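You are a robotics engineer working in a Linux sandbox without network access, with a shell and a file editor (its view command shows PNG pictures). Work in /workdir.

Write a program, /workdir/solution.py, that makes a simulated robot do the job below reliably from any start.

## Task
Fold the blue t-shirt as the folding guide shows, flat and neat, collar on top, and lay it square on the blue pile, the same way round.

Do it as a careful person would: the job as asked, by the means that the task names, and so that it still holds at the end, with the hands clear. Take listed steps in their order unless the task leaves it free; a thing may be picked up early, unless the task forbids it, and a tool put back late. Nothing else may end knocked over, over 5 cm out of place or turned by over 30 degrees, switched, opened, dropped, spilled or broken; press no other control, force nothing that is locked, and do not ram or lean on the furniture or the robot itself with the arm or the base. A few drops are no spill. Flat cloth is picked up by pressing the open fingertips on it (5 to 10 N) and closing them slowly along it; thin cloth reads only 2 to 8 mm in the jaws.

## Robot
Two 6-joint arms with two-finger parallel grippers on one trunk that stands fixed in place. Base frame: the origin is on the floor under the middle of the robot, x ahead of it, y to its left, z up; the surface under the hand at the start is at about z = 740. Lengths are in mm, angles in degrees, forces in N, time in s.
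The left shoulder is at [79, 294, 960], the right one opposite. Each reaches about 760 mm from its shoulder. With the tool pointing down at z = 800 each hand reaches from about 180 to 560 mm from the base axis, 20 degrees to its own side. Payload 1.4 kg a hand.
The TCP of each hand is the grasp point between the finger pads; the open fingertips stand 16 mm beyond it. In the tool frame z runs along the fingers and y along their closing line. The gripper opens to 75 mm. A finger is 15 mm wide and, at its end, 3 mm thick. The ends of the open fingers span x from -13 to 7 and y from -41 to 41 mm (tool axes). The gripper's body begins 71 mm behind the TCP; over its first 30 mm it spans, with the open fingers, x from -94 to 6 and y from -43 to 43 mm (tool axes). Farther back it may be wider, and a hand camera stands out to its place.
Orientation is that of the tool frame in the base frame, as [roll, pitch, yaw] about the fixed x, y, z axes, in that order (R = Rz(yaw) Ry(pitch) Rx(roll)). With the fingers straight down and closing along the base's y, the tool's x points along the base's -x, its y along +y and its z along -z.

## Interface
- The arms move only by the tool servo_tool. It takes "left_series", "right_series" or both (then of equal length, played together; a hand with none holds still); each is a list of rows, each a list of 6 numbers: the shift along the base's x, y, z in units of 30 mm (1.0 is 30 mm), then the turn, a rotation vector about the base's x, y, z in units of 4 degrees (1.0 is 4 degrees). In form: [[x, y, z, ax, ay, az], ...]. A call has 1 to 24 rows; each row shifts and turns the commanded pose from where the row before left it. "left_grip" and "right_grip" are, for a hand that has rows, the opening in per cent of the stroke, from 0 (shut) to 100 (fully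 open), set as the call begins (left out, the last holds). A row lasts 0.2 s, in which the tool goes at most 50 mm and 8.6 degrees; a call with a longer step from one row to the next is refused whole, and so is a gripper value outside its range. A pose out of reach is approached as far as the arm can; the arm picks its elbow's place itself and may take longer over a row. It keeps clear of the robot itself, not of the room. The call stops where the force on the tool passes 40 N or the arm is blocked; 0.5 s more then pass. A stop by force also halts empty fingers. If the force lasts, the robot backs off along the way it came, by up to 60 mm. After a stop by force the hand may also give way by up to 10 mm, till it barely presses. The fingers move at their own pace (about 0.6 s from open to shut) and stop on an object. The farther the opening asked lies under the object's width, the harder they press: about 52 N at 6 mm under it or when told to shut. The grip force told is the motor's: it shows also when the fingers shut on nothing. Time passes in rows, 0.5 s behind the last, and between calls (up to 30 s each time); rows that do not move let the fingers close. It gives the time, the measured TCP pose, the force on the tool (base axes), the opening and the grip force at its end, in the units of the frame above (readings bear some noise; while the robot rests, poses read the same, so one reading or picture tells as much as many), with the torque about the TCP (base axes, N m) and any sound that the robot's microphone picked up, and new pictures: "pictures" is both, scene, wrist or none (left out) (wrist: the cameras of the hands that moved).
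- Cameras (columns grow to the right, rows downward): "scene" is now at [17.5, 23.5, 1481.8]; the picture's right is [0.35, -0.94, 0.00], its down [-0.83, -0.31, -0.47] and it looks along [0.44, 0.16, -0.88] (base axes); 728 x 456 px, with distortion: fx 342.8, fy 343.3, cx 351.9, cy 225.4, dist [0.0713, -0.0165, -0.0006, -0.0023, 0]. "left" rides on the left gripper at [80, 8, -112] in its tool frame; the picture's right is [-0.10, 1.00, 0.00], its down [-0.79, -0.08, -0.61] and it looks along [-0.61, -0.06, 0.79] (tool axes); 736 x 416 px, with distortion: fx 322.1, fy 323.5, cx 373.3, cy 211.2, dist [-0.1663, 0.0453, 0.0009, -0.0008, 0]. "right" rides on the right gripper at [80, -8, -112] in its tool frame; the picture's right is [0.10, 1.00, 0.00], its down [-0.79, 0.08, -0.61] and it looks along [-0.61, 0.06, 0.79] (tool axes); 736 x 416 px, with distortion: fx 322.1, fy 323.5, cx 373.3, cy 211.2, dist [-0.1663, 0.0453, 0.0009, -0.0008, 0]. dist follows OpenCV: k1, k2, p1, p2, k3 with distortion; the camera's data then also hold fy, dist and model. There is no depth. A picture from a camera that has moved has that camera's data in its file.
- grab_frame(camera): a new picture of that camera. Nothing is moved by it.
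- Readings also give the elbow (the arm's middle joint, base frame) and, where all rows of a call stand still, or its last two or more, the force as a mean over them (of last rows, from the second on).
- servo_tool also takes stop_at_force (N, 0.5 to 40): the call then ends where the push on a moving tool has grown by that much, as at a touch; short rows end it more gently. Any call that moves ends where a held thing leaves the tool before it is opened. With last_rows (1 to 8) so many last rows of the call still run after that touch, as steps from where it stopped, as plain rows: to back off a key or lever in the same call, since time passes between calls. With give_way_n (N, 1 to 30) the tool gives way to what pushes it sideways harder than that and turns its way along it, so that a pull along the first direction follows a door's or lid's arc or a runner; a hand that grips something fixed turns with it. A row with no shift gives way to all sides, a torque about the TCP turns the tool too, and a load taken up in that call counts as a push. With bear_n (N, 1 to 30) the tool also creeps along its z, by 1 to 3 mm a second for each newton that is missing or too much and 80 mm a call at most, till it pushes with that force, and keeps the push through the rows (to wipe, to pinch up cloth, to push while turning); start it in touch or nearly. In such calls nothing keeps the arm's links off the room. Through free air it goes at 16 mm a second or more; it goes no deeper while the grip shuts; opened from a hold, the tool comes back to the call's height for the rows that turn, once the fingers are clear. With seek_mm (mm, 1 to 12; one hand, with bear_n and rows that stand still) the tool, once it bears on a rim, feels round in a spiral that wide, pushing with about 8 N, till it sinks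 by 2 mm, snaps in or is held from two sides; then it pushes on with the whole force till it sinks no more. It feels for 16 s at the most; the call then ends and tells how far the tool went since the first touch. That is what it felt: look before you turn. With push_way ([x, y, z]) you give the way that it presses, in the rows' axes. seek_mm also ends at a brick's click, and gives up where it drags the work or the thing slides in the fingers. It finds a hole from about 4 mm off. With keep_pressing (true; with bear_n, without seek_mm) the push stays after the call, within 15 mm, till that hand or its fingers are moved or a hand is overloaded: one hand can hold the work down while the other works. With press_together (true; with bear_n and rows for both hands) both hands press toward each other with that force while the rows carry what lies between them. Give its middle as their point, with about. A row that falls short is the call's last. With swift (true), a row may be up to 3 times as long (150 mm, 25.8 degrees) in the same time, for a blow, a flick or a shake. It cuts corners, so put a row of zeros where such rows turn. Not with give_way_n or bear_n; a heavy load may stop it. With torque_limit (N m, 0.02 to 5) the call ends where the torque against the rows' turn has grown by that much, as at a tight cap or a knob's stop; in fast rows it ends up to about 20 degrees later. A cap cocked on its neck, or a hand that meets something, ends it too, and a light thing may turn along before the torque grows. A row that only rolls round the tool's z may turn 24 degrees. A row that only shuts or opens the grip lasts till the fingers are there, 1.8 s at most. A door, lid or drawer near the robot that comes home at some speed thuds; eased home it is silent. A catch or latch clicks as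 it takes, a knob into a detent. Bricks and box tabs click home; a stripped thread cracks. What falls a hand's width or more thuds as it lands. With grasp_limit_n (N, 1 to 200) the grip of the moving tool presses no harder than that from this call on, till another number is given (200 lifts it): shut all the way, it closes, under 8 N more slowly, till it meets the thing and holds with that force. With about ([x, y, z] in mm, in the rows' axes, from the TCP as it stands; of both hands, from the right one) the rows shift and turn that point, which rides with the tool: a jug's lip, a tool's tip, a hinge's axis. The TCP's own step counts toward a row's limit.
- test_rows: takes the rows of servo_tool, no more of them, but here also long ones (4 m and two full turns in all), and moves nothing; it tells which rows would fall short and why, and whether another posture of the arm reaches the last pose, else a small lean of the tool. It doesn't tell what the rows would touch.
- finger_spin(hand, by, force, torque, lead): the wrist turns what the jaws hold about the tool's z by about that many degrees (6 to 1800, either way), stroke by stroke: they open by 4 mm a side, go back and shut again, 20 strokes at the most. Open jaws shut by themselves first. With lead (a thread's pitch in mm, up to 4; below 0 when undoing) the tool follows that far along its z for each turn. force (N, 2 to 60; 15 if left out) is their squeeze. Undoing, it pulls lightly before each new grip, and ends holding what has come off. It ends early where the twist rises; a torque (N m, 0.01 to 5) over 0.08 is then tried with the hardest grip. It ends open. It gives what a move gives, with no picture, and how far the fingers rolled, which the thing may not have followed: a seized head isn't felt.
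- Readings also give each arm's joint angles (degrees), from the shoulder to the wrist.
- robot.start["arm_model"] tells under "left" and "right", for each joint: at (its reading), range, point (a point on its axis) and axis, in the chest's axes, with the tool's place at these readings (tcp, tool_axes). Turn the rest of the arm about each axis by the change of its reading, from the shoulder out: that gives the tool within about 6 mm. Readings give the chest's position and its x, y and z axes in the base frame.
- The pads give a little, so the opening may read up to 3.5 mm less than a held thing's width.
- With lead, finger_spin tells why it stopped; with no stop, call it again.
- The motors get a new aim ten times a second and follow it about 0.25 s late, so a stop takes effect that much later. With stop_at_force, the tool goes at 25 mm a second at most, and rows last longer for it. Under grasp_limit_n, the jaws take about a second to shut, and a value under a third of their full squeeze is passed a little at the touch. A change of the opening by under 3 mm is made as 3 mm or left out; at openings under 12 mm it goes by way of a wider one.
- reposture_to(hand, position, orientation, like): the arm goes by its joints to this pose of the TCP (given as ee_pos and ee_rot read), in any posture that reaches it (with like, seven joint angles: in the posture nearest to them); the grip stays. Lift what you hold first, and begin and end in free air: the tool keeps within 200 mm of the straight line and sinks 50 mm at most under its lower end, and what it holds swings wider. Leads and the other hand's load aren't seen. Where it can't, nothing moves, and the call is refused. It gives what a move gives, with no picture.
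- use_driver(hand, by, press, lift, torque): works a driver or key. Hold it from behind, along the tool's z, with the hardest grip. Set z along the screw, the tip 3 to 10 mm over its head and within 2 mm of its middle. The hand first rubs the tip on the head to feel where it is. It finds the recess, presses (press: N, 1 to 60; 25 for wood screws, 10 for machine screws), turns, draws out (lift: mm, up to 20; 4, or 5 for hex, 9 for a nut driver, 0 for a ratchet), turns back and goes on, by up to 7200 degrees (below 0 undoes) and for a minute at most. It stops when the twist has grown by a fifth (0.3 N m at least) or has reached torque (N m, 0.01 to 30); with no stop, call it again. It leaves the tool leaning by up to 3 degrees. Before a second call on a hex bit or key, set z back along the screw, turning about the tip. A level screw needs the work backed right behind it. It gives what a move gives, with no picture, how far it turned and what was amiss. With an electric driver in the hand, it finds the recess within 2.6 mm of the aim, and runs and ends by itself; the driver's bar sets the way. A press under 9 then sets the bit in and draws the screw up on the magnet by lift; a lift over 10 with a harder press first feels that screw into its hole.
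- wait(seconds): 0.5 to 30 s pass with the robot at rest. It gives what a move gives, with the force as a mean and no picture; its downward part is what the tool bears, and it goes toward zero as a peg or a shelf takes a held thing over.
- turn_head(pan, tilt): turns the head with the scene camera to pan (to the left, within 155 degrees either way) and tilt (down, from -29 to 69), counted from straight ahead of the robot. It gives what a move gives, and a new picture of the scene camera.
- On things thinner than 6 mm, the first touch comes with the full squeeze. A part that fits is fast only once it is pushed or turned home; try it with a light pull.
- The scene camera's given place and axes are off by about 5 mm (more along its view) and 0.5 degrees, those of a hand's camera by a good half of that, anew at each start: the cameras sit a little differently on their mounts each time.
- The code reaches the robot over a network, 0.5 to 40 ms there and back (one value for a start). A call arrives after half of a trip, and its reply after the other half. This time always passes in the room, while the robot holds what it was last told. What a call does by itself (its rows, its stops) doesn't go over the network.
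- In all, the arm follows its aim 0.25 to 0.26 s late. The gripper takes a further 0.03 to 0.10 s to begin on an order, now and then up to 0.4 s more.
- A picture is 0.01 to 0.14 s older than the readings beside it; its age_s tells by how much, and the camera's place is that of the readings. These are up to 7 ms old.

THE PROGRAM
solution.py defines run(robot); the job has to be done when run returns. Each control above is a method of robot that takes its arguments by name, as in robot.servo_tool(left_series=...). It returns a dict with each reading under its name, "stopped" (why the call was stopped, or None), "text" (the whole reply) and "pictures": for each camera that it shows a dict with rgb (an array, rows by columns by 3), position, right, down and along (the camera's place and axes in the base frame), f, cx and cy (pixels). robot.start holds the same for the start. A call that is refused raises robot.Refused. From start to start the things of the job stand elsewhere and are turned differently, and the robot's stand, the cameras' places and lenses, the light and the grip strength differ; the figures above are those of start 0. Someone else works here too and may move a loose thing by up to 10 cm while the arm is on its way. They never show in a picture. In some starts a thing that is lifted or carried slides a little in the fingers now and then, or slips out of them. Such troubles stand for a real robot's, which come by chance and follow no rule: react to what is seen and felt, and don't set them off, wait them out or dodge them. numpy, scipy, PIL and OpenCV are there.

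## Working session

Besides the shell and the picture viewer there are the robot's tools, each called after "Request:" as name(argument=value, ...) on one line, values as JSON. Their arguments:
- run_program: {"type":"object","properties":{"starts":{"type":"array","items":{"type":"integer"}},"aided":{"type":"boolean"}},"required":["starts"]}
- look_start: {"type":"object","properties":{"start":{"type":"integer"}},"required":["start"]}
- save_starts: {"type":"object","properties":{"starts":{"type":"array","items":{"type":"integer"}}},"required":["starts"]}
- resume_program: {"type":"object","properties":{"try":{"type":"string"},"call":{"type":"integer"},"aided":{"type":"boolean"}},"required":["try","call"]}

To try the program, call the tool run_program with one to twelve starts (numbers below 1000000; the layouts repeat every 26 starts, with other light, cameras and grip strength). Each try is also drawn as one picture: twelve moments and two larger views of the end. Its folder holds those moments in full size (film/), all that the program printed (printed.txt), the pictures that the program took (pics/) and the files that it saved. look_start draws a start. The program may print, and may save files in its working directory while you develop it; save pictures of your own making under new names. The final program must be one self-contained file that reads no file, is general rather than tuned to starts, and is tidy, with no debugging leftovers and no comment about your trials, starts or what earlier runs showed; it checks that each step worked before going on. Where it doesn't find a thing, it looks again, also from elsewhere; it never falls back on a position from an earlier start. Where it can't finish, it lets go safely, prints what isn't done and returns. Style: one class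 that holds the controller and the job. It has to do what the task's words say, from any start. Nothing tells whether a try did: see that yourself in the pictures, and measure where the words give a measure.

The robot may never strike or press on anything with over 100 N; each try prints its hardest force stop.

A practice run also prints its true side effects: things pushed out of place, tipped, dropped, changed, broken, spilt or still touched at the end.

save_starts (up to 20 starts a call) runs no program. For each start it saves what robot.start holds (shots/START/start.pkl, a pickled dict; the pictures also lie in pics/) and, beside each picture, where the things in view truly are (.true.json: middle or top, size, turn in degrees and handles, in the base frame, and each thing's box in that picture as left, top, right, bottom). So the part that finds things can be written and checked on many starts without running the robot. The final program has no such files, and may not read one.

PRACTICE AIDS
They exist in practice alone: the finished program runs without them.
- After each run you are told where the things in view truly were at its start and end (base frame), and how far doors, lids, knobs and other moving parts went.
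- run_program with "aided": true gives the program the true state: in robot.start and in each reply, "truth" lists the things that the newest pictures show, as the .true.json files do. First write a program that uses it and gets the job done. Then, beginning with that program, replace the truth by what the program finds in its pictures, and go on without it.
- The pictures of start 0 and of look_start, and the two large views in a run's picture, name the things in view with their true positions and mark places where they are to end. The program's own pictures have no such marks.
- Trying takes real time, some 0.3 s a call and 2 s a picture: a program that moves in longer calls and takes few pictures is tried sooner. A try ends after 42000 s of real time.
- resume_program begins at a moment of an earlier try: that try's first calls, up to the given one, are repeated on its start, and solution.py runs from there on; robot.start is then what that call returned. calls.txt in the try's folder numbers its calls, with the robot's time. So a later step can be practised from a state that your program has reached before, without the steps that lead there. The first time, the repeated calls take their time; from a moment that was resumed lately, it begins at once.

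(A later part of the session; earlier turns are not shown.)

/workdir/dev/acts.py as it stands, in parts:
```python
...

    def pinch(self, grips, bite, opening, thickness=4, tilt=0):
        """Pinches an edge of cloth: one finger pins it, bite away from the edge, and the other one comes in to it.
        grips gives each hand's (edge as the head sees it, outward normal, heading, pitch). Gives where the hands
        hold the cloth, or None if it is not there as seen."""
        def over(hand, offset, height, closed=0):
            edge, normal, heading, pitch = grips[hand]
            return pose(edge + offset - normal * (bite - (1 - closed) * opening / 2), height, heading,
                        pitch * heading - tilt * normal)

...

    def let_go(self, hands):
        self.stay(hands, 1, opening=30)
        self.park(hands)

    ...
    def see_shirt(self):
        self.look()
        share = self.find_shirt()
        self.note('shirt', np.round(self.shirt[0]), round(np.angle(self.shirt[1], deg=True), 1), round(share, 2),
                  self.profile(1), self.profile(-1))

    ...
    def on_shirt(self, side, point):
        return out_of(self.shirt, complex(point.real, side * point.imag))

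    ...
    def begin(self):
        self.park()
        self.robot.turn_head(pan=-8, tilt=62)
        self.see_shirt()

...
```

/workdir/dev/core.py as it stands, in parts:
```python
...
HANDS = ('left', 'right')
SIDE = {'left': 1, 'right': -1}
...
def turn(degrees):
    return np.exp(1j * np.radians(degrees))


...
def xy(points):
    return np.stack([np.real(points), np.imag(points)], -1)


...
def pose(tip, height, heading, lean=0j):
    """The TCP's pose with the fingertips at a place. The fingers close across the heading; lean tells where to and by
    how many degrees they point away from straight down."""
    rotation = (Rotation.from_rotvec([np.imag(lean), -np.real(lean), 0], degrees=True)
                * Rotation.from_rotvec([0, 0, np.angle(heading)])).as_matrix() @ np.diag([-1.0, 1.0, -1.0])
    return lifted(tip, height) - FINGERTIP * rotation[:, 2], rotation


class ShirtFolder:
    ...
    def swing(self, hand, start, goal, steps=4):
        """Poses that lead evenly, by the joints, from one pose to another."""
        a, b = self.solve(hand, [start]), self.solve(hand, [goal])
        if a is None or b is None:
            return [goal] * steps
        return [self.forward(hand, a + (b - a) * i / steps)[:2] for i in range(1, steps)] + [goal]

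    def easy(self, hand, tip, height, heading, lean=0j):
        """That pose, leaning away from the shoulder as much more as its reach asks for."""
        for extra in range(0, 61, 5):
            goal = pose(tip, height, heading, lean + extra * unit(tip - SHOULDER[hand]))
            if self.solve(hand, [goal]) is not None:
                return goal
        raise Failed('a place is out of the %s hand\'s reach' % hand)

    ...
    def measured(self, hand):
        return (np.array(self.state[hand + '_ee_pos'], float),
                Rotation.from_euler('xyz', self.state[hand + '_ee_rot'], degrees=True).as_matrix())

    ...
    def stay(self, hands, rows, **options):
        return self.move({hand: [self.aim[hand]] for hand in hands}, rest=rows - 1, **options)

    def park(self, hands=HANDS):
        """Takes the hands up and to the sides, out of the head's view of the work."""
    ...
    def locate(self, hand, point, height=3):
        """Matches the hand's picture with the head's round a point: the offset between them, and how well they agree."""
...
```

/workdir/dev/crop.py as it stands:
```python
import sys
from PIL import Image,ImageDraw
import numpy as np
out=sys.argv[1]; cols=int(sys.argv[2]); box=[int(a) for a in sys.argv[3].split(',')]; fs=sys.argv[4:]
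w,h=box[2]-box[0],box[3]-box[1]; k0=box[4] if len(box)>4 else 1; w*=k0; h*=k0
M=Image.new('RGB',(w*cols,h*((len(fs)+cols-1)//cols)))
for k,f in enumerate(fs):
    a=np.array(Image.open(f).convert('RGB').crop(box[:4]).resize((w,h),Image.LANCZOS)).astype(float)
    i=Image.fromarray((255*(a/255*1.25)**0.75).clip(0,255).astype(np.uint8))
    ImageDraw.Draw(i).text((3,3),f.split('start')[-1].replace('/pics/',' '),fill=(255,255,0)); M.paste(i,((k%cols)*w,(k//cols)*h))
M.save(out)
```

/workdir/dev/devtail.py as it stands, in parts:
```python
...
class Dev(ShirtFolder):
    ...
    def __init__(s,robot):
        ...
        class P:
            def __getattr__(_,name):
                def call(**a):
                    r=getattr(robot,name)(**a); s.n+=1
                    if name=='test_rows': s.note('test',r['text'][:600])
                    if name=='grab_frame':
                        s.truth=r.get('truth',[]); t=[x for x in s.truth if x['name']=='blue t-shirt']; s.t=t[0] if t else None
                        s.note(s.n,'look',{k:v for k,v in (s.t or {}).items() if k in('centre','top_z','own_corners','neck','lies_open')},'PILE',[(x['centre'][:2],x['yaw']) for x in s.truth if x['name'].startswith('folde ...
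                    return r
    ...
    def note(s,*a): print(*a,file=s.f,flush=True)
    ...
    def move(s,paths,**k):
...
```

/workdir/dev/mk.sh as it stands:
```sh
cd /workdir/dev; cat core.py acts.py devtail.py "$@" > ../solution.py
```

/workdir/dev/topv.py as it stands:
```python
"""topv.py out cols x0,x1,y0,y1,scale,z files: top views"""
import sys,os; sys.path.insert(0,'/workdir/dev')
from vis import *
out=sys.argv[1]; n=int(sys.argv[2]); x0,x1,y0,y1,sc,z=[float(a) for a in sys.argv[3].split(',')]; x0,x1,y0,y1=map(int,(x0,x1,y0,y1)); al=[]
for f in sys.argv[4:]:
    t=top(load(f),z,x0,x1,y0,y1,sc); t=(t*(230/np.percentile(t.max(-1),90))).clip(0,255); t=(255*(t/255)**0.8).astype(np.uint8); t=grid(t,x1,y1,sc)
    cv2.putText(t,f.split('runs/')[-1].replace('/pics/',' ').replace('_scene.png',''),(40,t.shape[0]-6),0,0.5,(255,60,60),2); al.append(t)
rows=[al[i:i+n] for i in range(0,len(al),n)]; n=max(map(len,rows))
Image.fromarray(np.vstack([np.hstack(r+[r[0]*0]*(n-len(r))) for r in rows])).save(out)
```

Request:
resume_program(try="015_start24", call=51, aided=true)

```text
start 24: the program ran to its end; ended at 108 s after 16 calls; force stops 0; side effects: none; picture: runs/026_start24/film.png
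truly, at the start (base frame, mm): blue t-shirt middle [454.0, -22.0, 742.0], its own corners (two of the hem, then the upper outer ends) [[218.0, -183.0, 742.0], [227.0, 150.0, 742.0], [573.0, 227.0, 742.0], [563.0, -277.0, 743.0]], the middle of its top edge [657.0, -27.0, 742.0], 100% lying open; folded blue t-shirt middle [338.0, -425.0, 792.0], turned -98.0 degrees; folded blue t-shirt middle [340.0, -433.0, 771.0], turned -97.0 degrees; folded blue t-shirt middle [346.0, -430.0, 750.0], turned -100.0 degrees; folding guide middle [756.0, -175.0, 873.0], turned -95.0 degrees
truly, at the end (base frame, mm): blue t-shirt middle [328.0, -394.0, 817.0], its own corners (two of the hem, then the upper outer ends) [[422.0, -370.0, 811.0], [433.0, -449.0, 813.0], [355.0, -436.0, 815.0], [338.0, -441.0, 825.0]], the middle of its top edge [429.0, -425.0, 808.0], 25% lying open; folded blue t-shirt middle [338.0, -425.0, 792.0], turned -99.0 degrees; folded blue t-shirt middle [340.0, -433.0, 771.0], turned -97.0 degrees; folded blue t-shirt middle [346.0, -430.0, 750.0], turned -100.0 degrees
```

```bash
cd /workdir; for k in 25 26; do grep -E "width|!|look|stopped" runs/0${k}_start24/log.txt | sed 's/.own_corn.*PILE/PILE/' | cut -c1-170; done; python3 dev/crop.py /tmp/b.png 5 220,100,420,300,2 $(ls runs/025_start24/pics/*_scene.png | tail -5);python3 dev/crop.py /tmp/c.png 5 420,100,620,300,2 $(ls runs/026_start24/pics/*_scene.png | tail -5); python3 dev/crop.py /tmp/d.png 4 120,0,620,416,1 $(for k in 25 26; do ls runs/0${k}_start24/pics/*_right.png | tail -4; done); cat > dev/stack.py <<'E'
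import sys
from PIL import Image
I=[Image.open(f) for f in sys.argv[2:]]; M=Image.new('RGB',(max(i.width for i in I),sum(i.height for i in I))); y=0
for i in I: M.paste(i,(0,y)); y+=i.height
M.save(sys.argv[1])
E
python3 dev/stack.py /tmp/a.png /tmp/b.png /tmp/c.png /tmp/d.png
```

```text
1 look {'centre': [404.0, -14.0, 751.0], 'top_z': 784.0, PILE [([338.0, -425.0], -98.0)]
width 2.5
7 look {'centre': [409.0, -10.0, 780.0], 'top_z': 922.0, PILE [([338.0, -425.0], -98.0)]
9 look {'centre': [412.0, -2.0, 786.0], 'top_z': 936.0, PILE []
11 look {'centre': [416.0, 21.0, 766.0], 'top_z': 860.0, PILE []
13 look {'centre': [424.0, 41.0, 757.0], 'top_z': 787.0, PILE []
17 look {'centre': [423.0, 38.0, 756.0], 'top_z': 786.0, PILE [([338.0, -425.0], -98.0)]
1 look {'centre': [404.0, -14.0, 751.0], 'top_z': 784.0, PILE [([338.0, -425.0], -98.0)]
width 5.8
7 look {'centre': [401.0, -28.0, 889.0], 'top_z': 1015.0, PILE []
9 look {'centre': [320.0, -481.0, 898.0], 'top_z': 1016.0, PILE [([338.0, -425.0], -98.0)]
11 look {'centre': [327.0, -419.0, 844.0], 'top_z': 926.0, PILE [([338.0, -425.0], -98.0)]
13 look {'centre': [329.0, -395.0, 820.0], 'top_z': 867.0, PILE [([338.0, -425.0], -98.0)]
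16 look {'centre': [328.0, -394.0, 817.0], 'top_z': 845.0, PILE [([338.0, -425.0], -99.0)]
```

View /tmp/a.png

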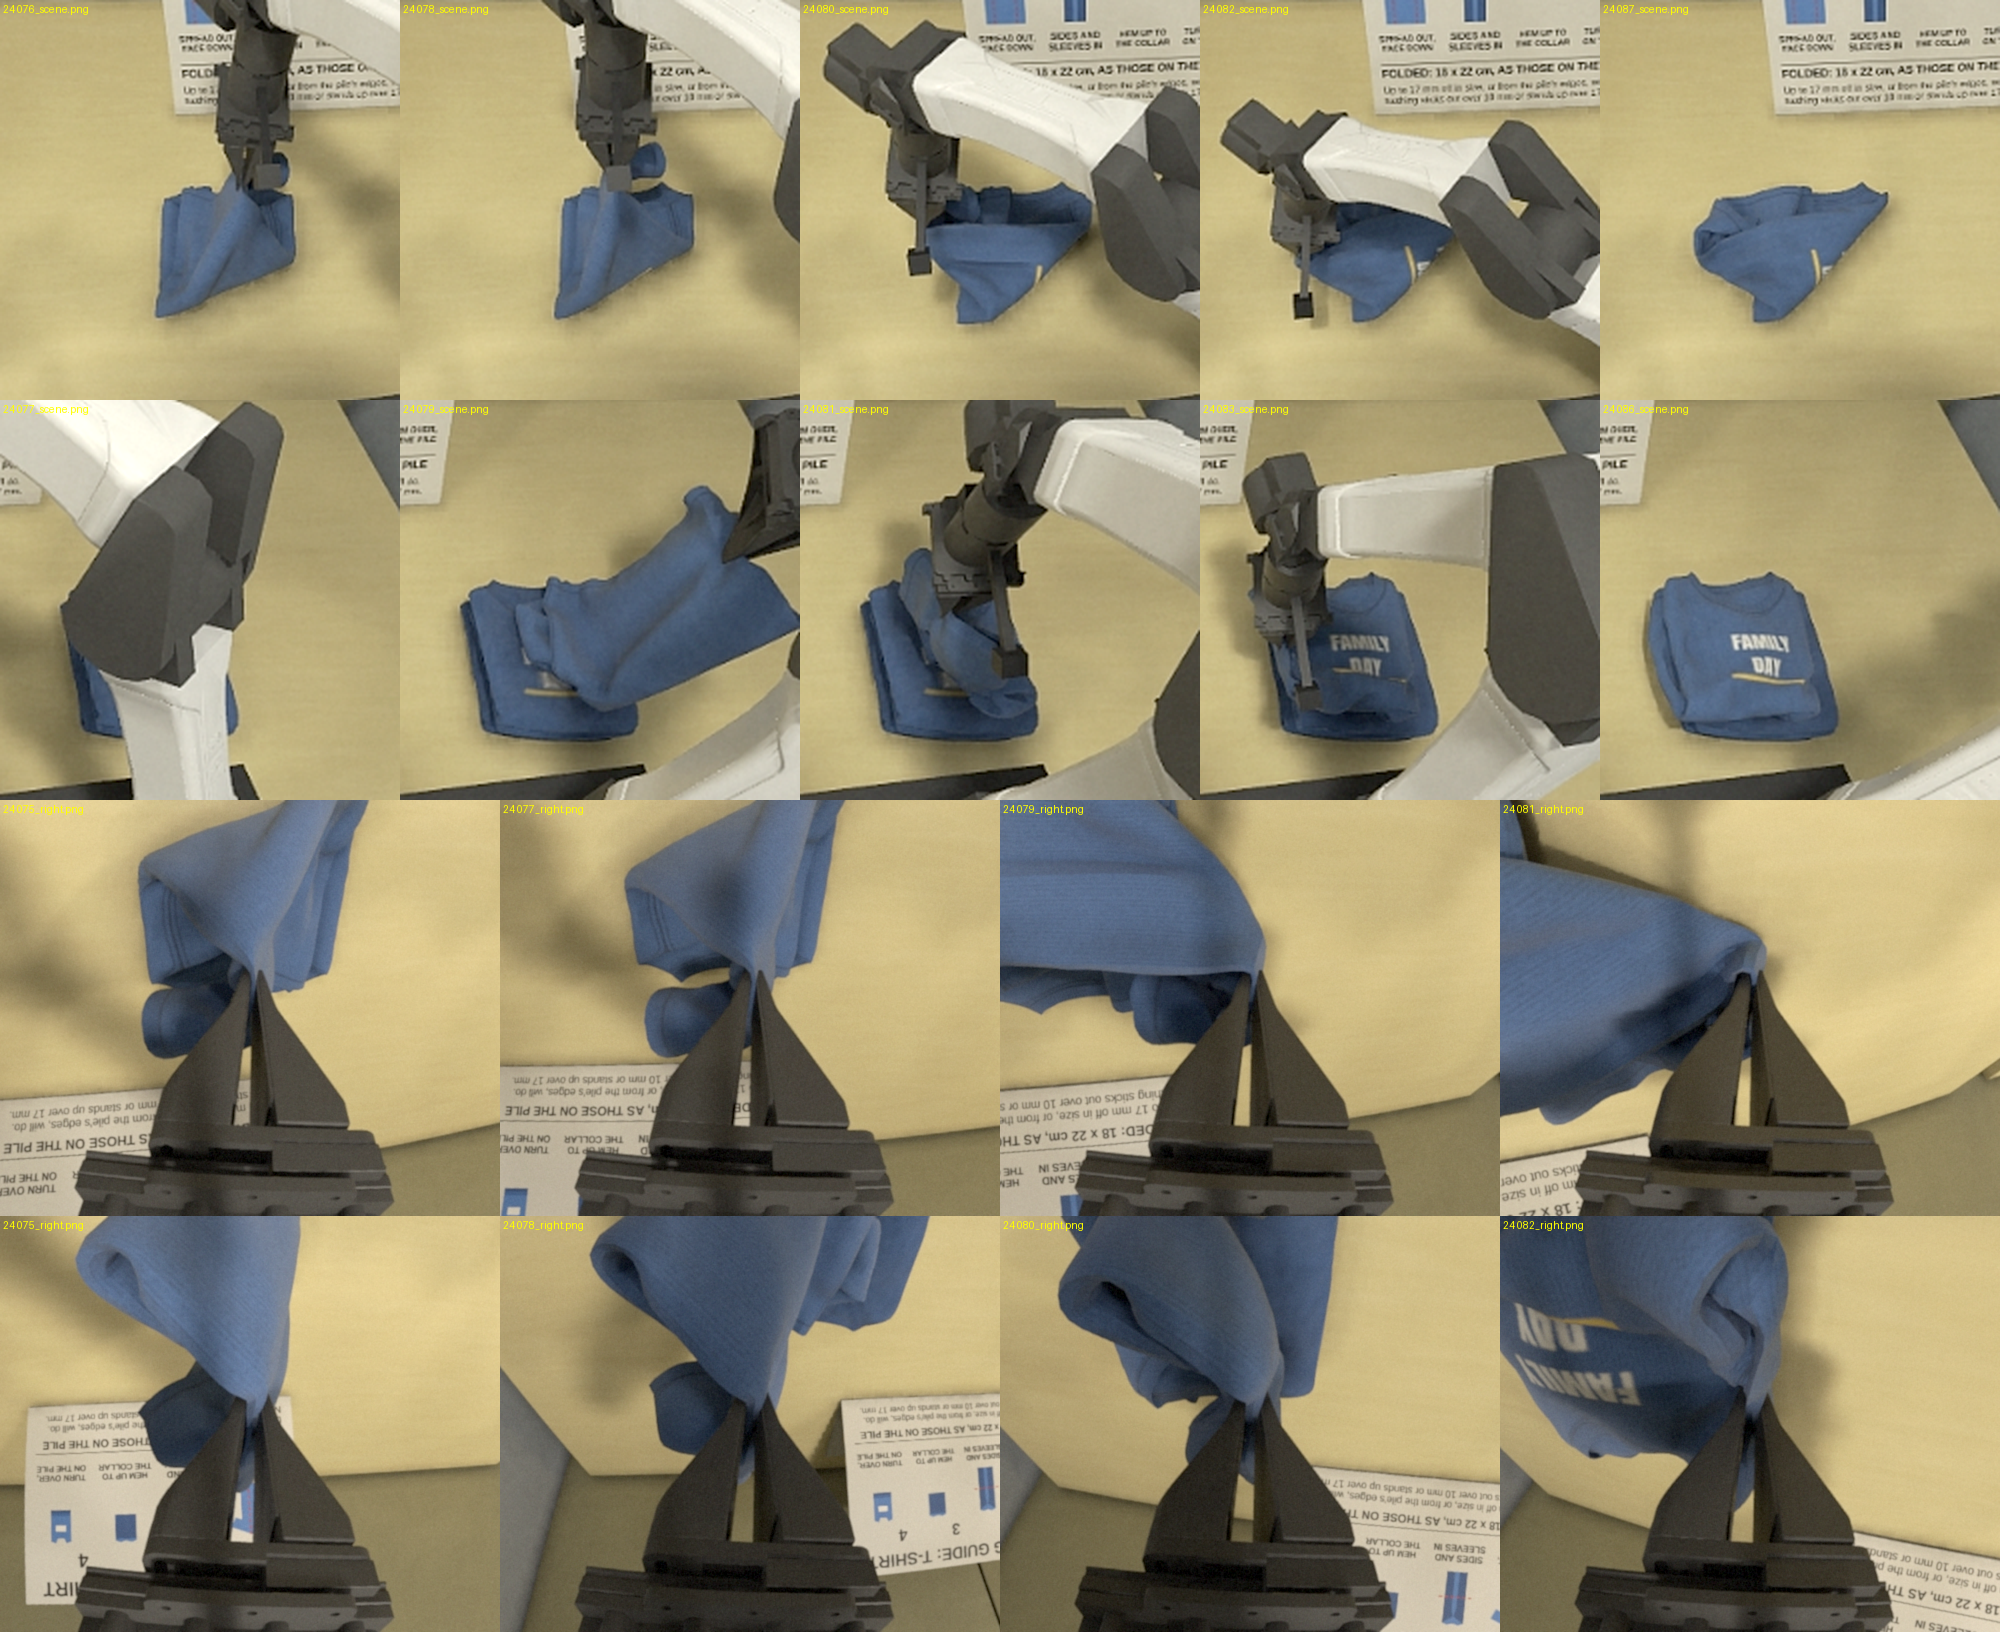

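```bash
cd /workdir; cut -c1-170 runs/025_start24/log.txt | sed -n 3,8p; cut -c1-170 runs/026_start24/log.txt | grep -v look| sed -n 2,14p; python3 dev/topv.py /tmp/b.png 2 180,500,-580,-260,0.5,815 runs/026_start24/pics/086_scene.png runs/024_start24/pics/086_scene.png;  python3 dev/crop.py /tmp/c.png 4 220,60,540,416,1 $(ls runs/025_start24/pics/*_right.png | head -1) $(ls runs/026_start24/pics/*_right.png | head -1) $(ls runs/024_start24/pics/*_right.png | head -1); python3 dev/stack.py /tmp/a.png /tmp/b.png /tmp/c.png
```

```text
2 pinch r t 90.3 [ 402.8 -100.5  798.9] off [-0.8 -2.1  1.7] F [0.4, 0.5, 1.4] w 46.0  real 9 
locate {'right': (np.complex128(-5+4j), np.float64(0.9594862342086725))}
3 pinch r t 91.1 [ 402.9 -100.5  782.9] off [-1.1 -1.2  1.4] F [-1.5, -0.6, 0.4] w 46.0  real 10 
4 pinch.stay r t 92.8 [ 402.7 -100.4  763.4] off [ -1.3  -1.1 -18.1] F [-0.6, -0.9, 0.8] w 46.0  real 48 
5 pinch r t 93.7 [404.9 -76.6 763.6] off [ -1.1  -0.2 -17.9] F [-2.2, -2.3, 4.6] w 2.5  real 78 
width 2.5
2 pinch r t 90.3 [399.5 -99.3 799.4] off [-0.1 -1.3  2.7] F [0.0, 0.4, 2.3] w 46.0  real 7 
locate {'right': (np.complex128(-6+5j), np.float64(0.9626380595043069))}
3 pinch r t 91.1 [397.6 -98.9 782.6] off [-1.  -0.6  2.6] F [1.0, 0.0, 0.8] w 46.0  real 11 
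4 pinch.stay r t 92.8 [397.5 -98.9 763.5] off [ -1.1  -0.6 -16.5] F [-1.1, -2.2, 5.2] w 46.0  real 48 
5 pinch r t 94.2 [401.2 -74.5 763.7] off [  0.6   0.9 -16.3] F [-2.1, -3.1, 7.2] w 5.8  real 93 
width 5.8
6 carry r t 96.7 [ 401.7  -30.3 1011.9] off [-2.8  0.2  1.5] F [-3.3, -2.9, -2.4] w 5.8  real 156 
8 carry r t 100.8 [ 309.7 -506.4 1012.3] off [-2.   0.8  1.8] F [-1.9, 2.5, -2.1] w 5.8  real 251 
10 carry r t 102.9 [ 328.5 -371.9  917.2] off [-3.2  1.5  2.1] F [-1.7, -0.6, -0.1] w 5.5  real 298 
12 carry r t 104.3 [ 336.8 -325.5  839.1] off [-2.   0.8  2.4] F [-1.7, -0.1, 2.7] w 5.5  real 329 
14 carry.stay r t 105.4 [ 336.4 -325.6  838. ] off [-2.4  0.7  1.3] F [-1.2, -0.5, 0.5] w 29.5  real 355 
15 park r t 107.7 [ 196.9 -598.1  952.1] off [-3.1  1.9  2.1] F [-1.4, 3.1, -1.6] w 29.5  real 391 
```

View /tmp/a.png

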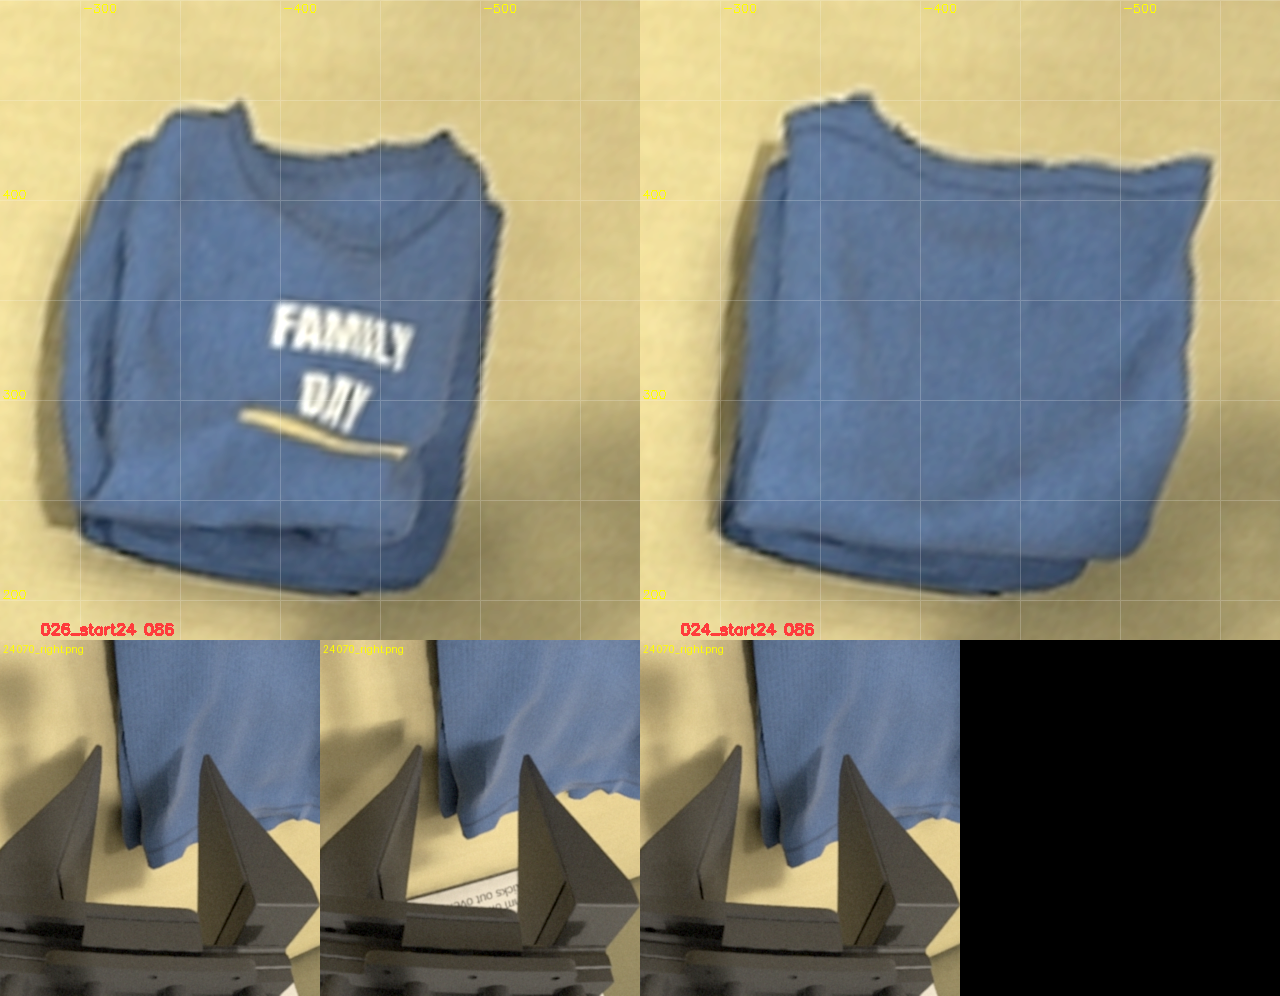

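```bash
cd /workdir; python3 - <<'E'
t=open('dev/acts.py').read()
a=t.index('    def pinch'); b=t.index('    def let_go')
t=t[:a]+'''    def pinch(self, grips, bite, opening, tilt=0, thickness=4, **more):
        """Pinches an edge of cloth: one finger pins it, bite away from the edge, and the other one comes in to it,
        kept low by the tilt. grips gives each hand's (edge as the head sees it, outward normal, heading, pitch).
        Gives where the hands hold the cloth, or None if it is not there as seen."""
        def over(hand, offset, height):
            edge, normal, heading, pitch = grips[hand]
            return pose(edge + offset - normal * (bite - half.real), touch + height, heading, pitch * heading - tilt * normal)

        half = opening / 2 * turn(tilt)
        touch, paths = max(half.imag, thickness - half.imag), {}
        for hand, (edge, normal, heading, pitch) in grips.items():
            above = self.easy(hand, edge + self.offset, 120, heading, pitch * heading - tilt * normal)
            paths[hand] = self.swing(hand, self.aim[hand], above) + [over(hand, self.offset, 24)]
        if not self.move(paths, opening=opening, pictures='wrist'):
            return None
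        found = {hand: self.locate(hand, grip[0], min(thickness, 8)) for hand, grip in grips.items()}
        self.note('locate', found)
        if min(match for _, match in found.values()) < 0.75:
            return None
        self.offset = np.mean([offset for offset, _ in found.values()])
        for hand in grips:
            position, rotation = over(hand, found[hand][0], 7)
            paths[hand] = [(position - (self.measured(hand)[0] - self.aim[hand][0]) * [0.5, 0.5, 1], rotation)]
        press = dict(bear_n=self.force, push_way=[0, 0, -1], pictures=self.pics)
        if not (self.move(paths, speed=100) and self.stay(grips, 6, **press)):
            return None
        for hand, (_, normal, heading, pitch) in grips.items():
            shift = heading * (3 if pitch < 0 else 0) - normal * half.real
            paths[hand] = [(self.aim[hand][0] + np.r_[xy(shift), -0.6 * half.imag], self.aim[hand][1])]
        if not self.move(paths, opening=0, **{'rest': 1, **press, **more}):
            return None
        for hand in grips:
            position, rotation = self.aim[hand]
            self.aim[hand] = np.r_[position[:2], self.measured(hand)[0][2] - 5], rotation
        return {hand: edge + found[hand][0] - normal * bite for hand, (edge, normal, _, _) in grips.items()}

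'''+t[b:]
open('dev/acts.py','w').write(t)
t=open('dev/devtail.py').read()
t=t.replace("if x['name'].startswith('folded')][:1])","if x['name'].startswith('folded')][:1],'GUIDE',[x['centre'][:2] for x in s.truth if 'guide' in x['name']])")
open('dev/devtail.py','w').write(t)
E
cat > dev/e6.py <<'E'
VAR={'M':(30,44,10),'N':(24,38,6),'O':(34,48,15),'K':(35,30,0),'S':(26,40,9)}
def run(robot):
    b=Dev(robot); b.begin(); names=list(VAR); pitch=-10; b.pics='none'
    for i in range(5):
        n=names[(b.v+i)%5]; bite,op,tilt=VAR[n]
        G={h:(b.on_shirt(SIDE[h],16+165j),1j*SIDE[h]*b.shirt[1],b.shirt[1],pitch) for h in HANDS}
        P=b.pinch(G,bite,op,tilt,**(dict(grasp_limit_n=45,rest=4) if n=='S' else dict(grasp_limit_n=200))); w=[b.state[h+'_gripper_width'] for h in HANDS]
        if P:
            b.move({h:[pose(P[h],30,b.shirt[1],pitch*b.shirt[1])] for h in HANDS},pictures='wrist'); w+=[b.state[h+'_gripper_width'] for h in HANDS]
        print('RES',n,pitch,w); b.note('RES',n,w)
        b.stay(HANDS,1,opening=40); b.move({h:[pose(b.on_shirt(SIDE[h],30+190j),70,b.shirt[1],pitch*b.shirt[1])] for h in HANDS})
    b.park(); b.see_shirt()
E
sh dev/mk.sh e6.py
```

```text
(no output)
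```

Request:
run_program(starts=[11,37,63,89,115,141], aided=true)

```text
start 11: the program ran to its end; ended at 54 s after 40 calls; force stops 0; side effects: none; picture: runs/027_start11/film.png
truly, at the start (base frame, mm): blue t-shirt middle [480.0, 39.0, 742.0], its own corners (two of the hem, then the upper outer ends) [[244.0, -123.0, 742.0], [252.0, 210.0, 742.0], [600.0, 289.0, 743.0], [589.0, -216.0, 743.0]], the middle of its top edge [682.0, 34.0, 742.0], 100% lying open; folded blue t-shirt middle [410.0, -320.0, 792.0], turned -84.0 degrees; folded blue t-shirt middle [416.0, -321.0, 771.0], turned -83.0 degrees; folded blue t-shirt middle [421.0, -316.0, 750.0], turned -85.0 degrees
truly, at the end (base frame, mm): blue t-shirt middle [464.0, 35.0, 742.0], its own corners (two of the hem, then the upper outer ends) [[235.0, -113.0, 746.0], [241.0, 203.0, 744.0], [584.0, 284.0, 742.0], [570.0, -220.0, 742.0]], the middle of its top edge [667.0, 30.0, 742.0], 100% lying open; folded blue t-shirt middle [410.0, -320.0, 792.0], turned -84.0 degrees; folded blue t-shirt middle [416.0, -321.0, 771.0], turned -83.0 degrees; folded blue t-shirt middle [421.0, -316.0, 750.0], turned -85.0 degrees
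RES M -10 [0.0, 0.0, 0.0, 0.0]
RES N -10 [0.0, 2.0, 0.0, 2.0]
RES O -10 [0.0, 2.3, 0.0, 2.3]
RES K -10 [3.3, 2.4, 3.2, 2.3]
RES S -10 [3.4, 2.3, 3.4, 2.2]

start 37: the program ran to its end; ended at 54 s after 40 calls; force stops 0; side effects: none; picture: runs/027_start37/film.png
truly, at the start (base frame, mm): blue t-shirt middle [480.0, 39.0, 742.0], its own corners (two of the hem, then the upper outer ends) [[244.0, -123.0, 742.0], [252.0, 210.0, 742.0], [600.0, 289.0, 743.0], [589.0, -216.0, 743.0]], the middle of its top edge [682.0, 34.0, 742.0], 100% lying open; folded blue t-shirt middle [410.0, -320.0, 792.0], turned -84.0 degrees; folded blue t-shirt middle [416.0, -321.0, 771.0], turned -83.0 degrees; folded blue t-shirt middle [421.0, -316.0, 750.0], turned -85.0 degrees
truly, at the end (base frame, mm): blue t-shirt middle [466.0, 32.0, 742.0], its own corners (two of the hem, then the upper outer ends) [[242.0, -123.0, 742.0], [242.0, 192.0, 746.0], [581.0, 282.0, 742.0], [574.0, -221.0, 742.0]], the middle of its top edge [669.0, 29.0, 742.0], 100% lying open; folded blue t-shirt middle [410.0, -320.0, 792.0], turned -84.0 degrees; folded blue t-shirt middle [416.0, -321.0, 771.0], turned -83.0 degrees; folded blue t-shirt middle [421.0, -316.0, 750.0], turned -85.0 degrees
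RES N -10 [0.0, 2.2, 0.0, 2.2]
RES O -10 [0.0, 2.5, 0.0, 2.5]
RES K -10 [3.7, 3.7, 3.7, 3.4]
RES S -10 [2.2, 2.2, 2.2, 2.2]
RES M -10 [2.2, 2.5, 2.2, 2.5]

start 63: the program ran to its end; ended at 54 s after 40 calls; force stops 0; side effects: none; picture: runs/027_start63/film.png
truly, at the start (base frame, mm): blue t-shirt middle [480.0, 39.0, 742.0], its own corners (two of the hem, then the upper outer ends) [[244.0, -123.0, 742.0], [252.0, 210.0, 742.0], [600.0, 289.0, 743.0], [589.0, -216.0, 743.0]], the middle of its top edge [682.0, 34.0, 742.0], 100% lying open; folded blue t-shirt middle [410.0, -320.0, 792.0], turned -84.0 degrees; folded blue t-shirt middle [416.0, -321.0, 771.0], turned -83.0 degrees; folded blue t-shirt middle [421.0, -316.0, 750.0], turned -85.0 degrees
truly, at the end (base frame, mm): blue t-shirt middle [464.0, 38.0, 742.0], its own corners (two of the hem, then the upper outer ends) [[235.0, -111.0, 750.0], [239.0, 200.0, 750.0], [582.0, 288.0, 742.0], [570.0, -216.0, 742.0]], the middle of its top edge [666.0, 34.0, 742.0], 100% lying open; folded blue t-shirt middle [410.0, -320.0, 792.0], turned -84.0 degrees; folded blue t-shirt middle [416.0, -321.0, 771.0], turned -83.0 degrees; folded blue t-shirt middle [421.0, -316.0, 750.0], turned -85.0 degrees
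RES O -10 [0.0, 2.2, 0.0, 2.2]
RES K -10 [3.2, 2.9, 3.2, 2.9]
RES S -10 [3.6, 2.9, 3.6, 2.9]
RES M -10 [2.2, 2.5, 2.2, 2.5]
RES N -10 [2.2, 2.5, 2.2, 2.5]

start 89: the program ran to its end; ended at 52 s after 40 calls; force stops 0; side effects: none; picture: runs/027_start89/film.png
truly, at the start (base frame, mm): blue t-shirt middle [480.0, 39.0, 742.0], its own corners (two of the hem, then the upper outer ends) [[244.0, -123.0, 742.0], [251.0, 210.0, 742.0], [600.0, 289.0, 743.0], [589.0, -216.0, 743.0]], the middle of its top edge [682.0, 35.0, 742.0], 100% lying open; folded blue t-shirt middle [410.0, -320.0, 792.0], turned -84.0 degrees; folded blue t-shirt middle [416.0, -321.0, 771.0], turned -83.0 degrees; folded blue t-shirt middle [421.0, -315.0, 750.0], turned -85.0 degrees
truly, at the end (base frame, mm): blue t-shirt middle [467.0, 35.0, 742.0], its own corners (two of the hem, then the upper outer ends) [[243.0, -119.0, 745.0], [241.0, 191.0, 747.0], [580.0, 286.0, 742.0], [577.0, -217.0, 742.0]], the middle of its top edge [669.0, 34.0, 742.0], 100% lying open; folded blue t-shirt middle [410.0, -320.0, 792.0], turned -84.0 degrees; folded blue t-shirt middle [416.0, -321.0, 771.0], turned -83.0 degrees; folded blue t-shirt middle [421.0, -315.0, 750.0], turned -85.0 degrees
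RES K -10 [3.0, 0.2, 3.0, 0.2]
RES S -10 [2.1, 3.4, 2.1, 3.2]
RES M -10 [2.3, 2.3, 2.3, 2.3]
RES N -10 [2.3, 2.3, 2.3, 2.3]
RES O -10 [2.3, 2.3, 2.3, 2.3]

start 115: the program ran to its end; ended at 52 s after 40 calls; force stops 0; side effects: none; picture: runs/027_start115/film.png
truly, at the start (base frame, mm): blue t-shirt middle [480.0, 39.0, 742.0], its own corners (two of the hem, then the upper outer ends) [[244.0, -123.0, 742.0], [252.0, 210.0, 742.0], [600.0, 289.0, 743.0], [589.0, -216.0, 743.0]], the middle of its top edge [682.0, 34.0, 742.0], 100% lying open; folded blue t-shirt middle [410.0, -320.0, 792.0], turned -84.0 degrees; folded blue t-shirt middle [416.0, -321.0, 771.0], turned -83.0 degrees; folded blue t-shirt middle [421.0, -316.0, 750.0], turned -85.0 degrees
truly, at the end (base frame, mm): blue t-shirt middle [469.0, 38.0, 742.0], its own corners (two of the hem, then the upper outer ends) [[245.0, -115.0, 742.0], [241.0, 197.0, 743.0], [582.0, 289.0, 742.0], [582.0, -215.0, 742.0]], the middle of its top edge [671.0, 37.0, 742.0], 100% lying open; folded blue t-shirt middle [410.0, -320.0, 792.0], turned -84.0 degrees; folded blue t-shirt middle [416.0, -321.0, 771.0], turned -83.0 degrees; folded blue t-shirt middle [421.0, -316.0, 750.0], turned -85.0 degrees
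RES S -10 [2.0, 1.7, 2.0, 1.4]
RES M -10 [2.0, 2.3, 2.0, 2.3]
RES N -10 [2.0, 2.3, 2.0, 2.3]
RES O -10 [2.0, 2.6, 2.0, 2.6]
RES K -10 [3.5, 2.0, 3.5, 2.0]

start 141: the program ran to its end; ended at 53 s after 40 calls; force stops 0; side effects: none; picture: runs/027_start141/film.png
truly, at the start (base frame, mm): blue t-shirt middle [480.0, 39.0, 742.0], its own corners (two of the hem, then the upper outer ends) [[244.0, -123.0, 742.0], [252.0, 210.0, 742.0], [600.0, 289.0, 743.0], [589.0, -216.0, 743.0]], the middle of its top edge [682.0, 34.0, 742.0], 100% lying open; folded blue t-shirt middle [410.0, -320.0, 792.0], turned -84.0 degrees; folded blue t-shirt middle [416.0, -321.0, 771.0], turned -83.0 degrees; folded blue t-shirt middle [421.0, -316.0, 750.0], turned -85.0 degrees
truly, at the end (base frame, mm): blue t-shirt middle [469.0, 40.0, 742.0], its own corners (two of the hem, then the upper outer ends) [[239.0, -113.0, 742.0], [245.0, 205.0, 742.0], [587.0, 288.0, 742.0], [576.0, -215.0, 742.0]], the middle of its top edge [672.0, 35.0, 742.0], 100% lying open; folded blue t-shirt middle [410.0, -320.0, 792.0], turned -84.0 degrees; folded blue t-shirt middle [416.0, -321.0, 771.0], turned -83.0 degrees; folded blue t-shirt middle [421.0, -316.0, 750.0], turned -85.0 degrees
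RES M -10 [0.0, 1.4, 0.0, 0.0]
RES N -10 [0.0, 2.3, 0.0, 2.3]
RES O -10 [0.0, 2.3, 0.0, 2.3]
RES K -10 [3.5, 3.5, 3.5, 3.2]
RES S -10 [3.2, 2.9, 3.2, 2.9]
```

```bash
cd /workdir; cat runs/027_*/printed.txt | sort; grep -h "^shirt" runs/027_*/log.txt | cut -c1-40; grep -E "pinch" runs/027_start11/log.txt | sed -n 3,16p | cut -c1-140
```

```text
RES K -10 [3.0, 0.2, 3.0, 0.2]
RES K -10 [3.2, 2.9, 3.2, 2.9]
RES K -10 [3.3, 2.4, 3.2, 2.3]
RES K -10 [3.5, 2.0, 3.5, 2.0]
RES K -10 [3.5, 3.5, 3.5, 3.2]
RES K -10 [3.7, 3.7, 3.7, 3.4]
RES M -10 [0.0, 0.0, 0.0, 0.0]
RES M -10 [0.0, 1.4, 0.0, 0.0]
RES M -10 [2.0, 2.3, 2.0, 2.3]
RES M -10 [2.2, 2.5, 2.2, 2.5]
RES M -10 [2.2, 2.5, 2.2, 2.5]
RES M -10 [2.3, 2.3, 2.3, 2.3]
RES N -10 [0.0, 2.0, 0.0, 2.0]
RES N -10 [0.0, 2.2, 0.0, 2.2]
RES N -10 [0.0, 2.3, 0.0, 2.3]
RES N -10 [2.0, 2.3, 2.0, 2.3]
RES N -10 [2.2, 2.5, 2.2, 2.5]
RES N -10 [2.3, 2.3, 2.3, 2.3]
RES O -10 [0.0, 2.2, 0.0, 2.2]
RES O -10 [0.0, 2.3, 0.0, 2.3]
RES O -10 [0.0, 2.3, 0.0, 2.3]
RES O -10 [0.0, 2.5, 0.0, 2.5]
RES O -10 [2.0, 2.6, 2.0, 2.6]
RES O -10 [2.3, 2.3, 2.3, 2.3]
RES S -10 [2.0, 1.7, 2.0, 1.4]
RES S -10 [2.1, 3.4, 2.1, 3.2]
RES S -10 [2.2, 2.2, 2.2, 2.2]
RES S -10 [3.2, 2.9, 3.2, 2.9]
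RES S -10 [3.4, 2.3, 3.4, 2.2]
RES S -10 [3.6, 2.9, 3.6, 2.9]
shirt (248+43j) -0.6 1.0 [164, 164, 165,
shirt (232+39j) -0.7 0.81 [161, 163, 163
shirt (245+44j) -1.4 1.0 [164, 163, 163,
shirt (234+37j) -0.2 0.74 [156, 158, 160
shirt (247+37j) -1.0 0.99 [163, 162, 163
shirt (235+36j) -1.0 0.58 [158, 159, 160
shirt (242+44j) -1.2 0.99 [164, 163, 163
shirt (228+38j) -1.2 0.63 [153, 154, 156
shirt (249+48j) -1.6 1.0 [164, 165, 165,
shirt (233+48j) -1.7 0.88 [155, 159, 162
shirt (254+36j) -2.1 1.0 [164, 164, 163,
shirt (241+29j) -1.4 0.78 [154, 155, 159
5 pinch l t 9.7 [269.  205.7 766.4] off [-0.1 -0.7  0.6] F [-1.2, -0.3, 2.1] w 44.0  real 19 
5 pinch r t 9.7 [ 259.  -106.9  766.3] off [-1.8 -0.7  0.4] F [0.2, -0.1, 2.5] w 44.0  real 19 
6 pinch.stay l t 11.5 [268.9 205.8 760.5] off [-0.2 -0.6 -5.3] F [3.4, -0.5, 7.4] w 43.9  real 29 
6 pinch.stay r t 11.5 [ 259.6 -106.3  759.2] off [-1.2 -0.1 -6.7] F [3.5, -1.1, 11.0] w 43.9  real 29 
7 pinch l t 12.9 [269.9 185.3 757.2] off [-2.   0.6 -6.3] F [0.6, 1.5, 5.8] w 0.0  real 66 
7 pinch r t 12.9 [256.9 -88.8 757.8] off [-7.1 -4.2 -5.8] F [-0.8, -2.8, 8.2] w 0.0  real 66 
11 pinch l t 17.5 [266.3 211.6 786.8] off [-0.2 -0.   5.1] F [-0.9, -0.4, 2.0] w 37.0  real 95 
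11 pinch r t 17.5 [ 262.9 -111.6  783.3] off [-0.3 -0.1  1.6] F [-0.3, -0.9, 1.8] w 37.0  real 95 
12 pinch l t 18.5 [268.4 204.9 763.4] off [-1.2  0.3  3.8] F [-1.2, 0.2, 1.0] w 37.0  real 103 
12 pinch r t 18.5 [ 260.9 -105.7  764.6] off [-1.4 -1.3  1.5] F [-0.7, -0.6, 0.2] w 37.0  real 103 
13 pinch.stay l t 20.2 [269.3 204.7 758.3] off [-0.3  0.1 -1.3] F [3.5, 1.0, 9.7] w 37.0  real 144 
13 pinch.stay r t 20.2 [ 260.5 -105.   756.6] off [-1.8 -0.6 -6.5] F [0.5, -2.3, 8.4] w 37.0  real 144 
14 pinch l t 21.2 [268.3 186.7 757.7] off [-4.1  1.  -0.7] F [-0.6, 2.3, 4.1] w 0.0  real 170 
14 pinch r t 21.2 [257.2 -88.2 757.4] off [-8.3 -2.6 -4.5] F [-0.3, -3.2, 7.9] w 2.0  real 170 
```

```bash
cd /workdir; for s in 11 141 37 115; do ls runs/027_start$s/pics/*_left.png | sed -n 2,5p; done > /tmp/l.txt; python3 dev/crop.py /tmp/a.png 4 220,100,560,340,1 $(cat /tmp/l.txt); for s in 11 37 63 89 115 141; do grep -E "pinch" runs/027_start$s/log.txt | sed -n 5,8p | cut -c1-125; done
```

```text
6 pinch.stay l t 11.5 [268.9 205.8 760.5] off [-0.2 -0.6 -5.3] F [3.4, -0.5, 7.4] w 43.9  real 29 
6 pinch.stay r t 11.5 [ 259.6 -106.3  759.2] off [-1.2 -0.1 -6.7] F [3.5, -1.1, 11.0] w 43.9  real 29 
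7 pinch l t 12.9 [269.9 185.3 757.2] off [-2.   0.6 -6.3] F [0.6, 1.5, 5.8] w 0.0  real 66 
7 pinch r t 12.9 [256.9 -88.8 757.8] off [-7.1 -4.2 -5.8] F [-0.8, -2.8, 8.2] w 0.0  real 66 
6 pinch.stay l t 11.8 [266.5 205.8 758.7] off [ 0.2  0.4 -6.9] F [3.0, -1.5, 7.2] w 37.8  real 53 
6 pinch.stay r t 11.8 [ 254.6 -104.7  756.8] off [ 1.9 -0.3 -8. ] F [3.1, -1.7, 10.6] w 38.1  real 53 
7 pinch l t 12.7 [267.1 187.4 757.2] off [-1.8  1.  -7.2] F [-0.4, 1.3, 4.7] w 0.0  real 76 
7 pinch r t 12.7 [252.1 -87.7 757.1] off [-4.  -2.1 -6.5] F [-0.4, -2.2, 7.5] w 2.2  real 76 
6 pinch.stay l t 11.7 [270.9 201.  762.5] off [-0.8  0.8 -5.5] F [3.0, -0.1, 6.0] w 47.9  real 21 
6 pinch.stay r t 11.7 [ 259.8 -103.4  762. ] off [-0.6 -1.4 -5.5] F [3.9, -0.5, 8.4] w 47.9  real 21 
7 pinch l t 13.2 [273.1 176.9 758.8] off [-1.  -0.1 -5.4] F [-1.0, 0.2, 1.4] w 0.0  real 57 
7 pinch r t 13.2 [260.7 -79.6 758.6] off [-3.3 -0.7 -5.1] F [0.1, -2.7, 6.4] w 2.2  real 57 
6 pinch.stay l t 11.4 [267.6 187.9 757.8] off [-1.  -0.6 -9.4] F [2.9, -1.8, 8.8] w 30.0  real 58 
6 pinch.stay r t 11.4 [258.1 -90.5 758. ] off [-0.4 -0.3 -8.8] F [2.7, -1.0, 10.1] w 30.2  real 58 
7 pinch l t 12.3 [266.1 175.5 757.7] off [-4.9  2.1 -9.5] F [0.5, 1.1, 7.3] w 3.0  real 83 
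7 pinch r t 12.3 [257.3 -77.3 757.6] off [-4.7 -2.  -9.2] F [-0.1, -0.7, 6.1] w 0.2  real 83 
6 pinch.stay l t 10.7 [267.5 207.1 759.8] off [ 0.1  0.3 -5.2] F [3.3, -0.8, 7.9] w 40.0  real 41 
6 pinch.stay r t 10.7 [ 256.8 -108.1  758.4] off [ 0.3 -0.9 -7. ] F [2.7, -0.8, 10.0] w 40.0  real 41 
7 pinch l t 12.2 [266.5 187.9 756.1] off [-3.4  1.  -7. ] F [3.3, 1.4, 9.0] w 2.0  real 79 
7 pinch r t 12.2 [254.9 -88.2 757.5] off [-5.  -0.7 -6. ] F [-0.2, -2.6, 8.8] w 1.7  real 79 
6 pinch.stay l t 11.6 [264.  208.8 760.7] off [-0.3 -0.5 -5. ] F [3.3, 0.6, 6.6] w 43.8  real 30 
6 pinch.stay r t 11.6 [ 259.3 -107.7  759. ] off [ 0.5 -2.1 -7. ] F [4.5, 0.0, 8.7] w 43.8  real 30 
7 pinch l t 13.0 [265.6 188.4 757.5] off [-1.3  0.9 -5.9] F [-2.2, 1.3, 1.5] w 0.0  real 63 
7 pinch r t 13.0 [257.5 -89.5 758. ] off [-4.7 -5.6 -5.7] F [-1.1, -2.3, 7.2] w 1.4  real 63 
```

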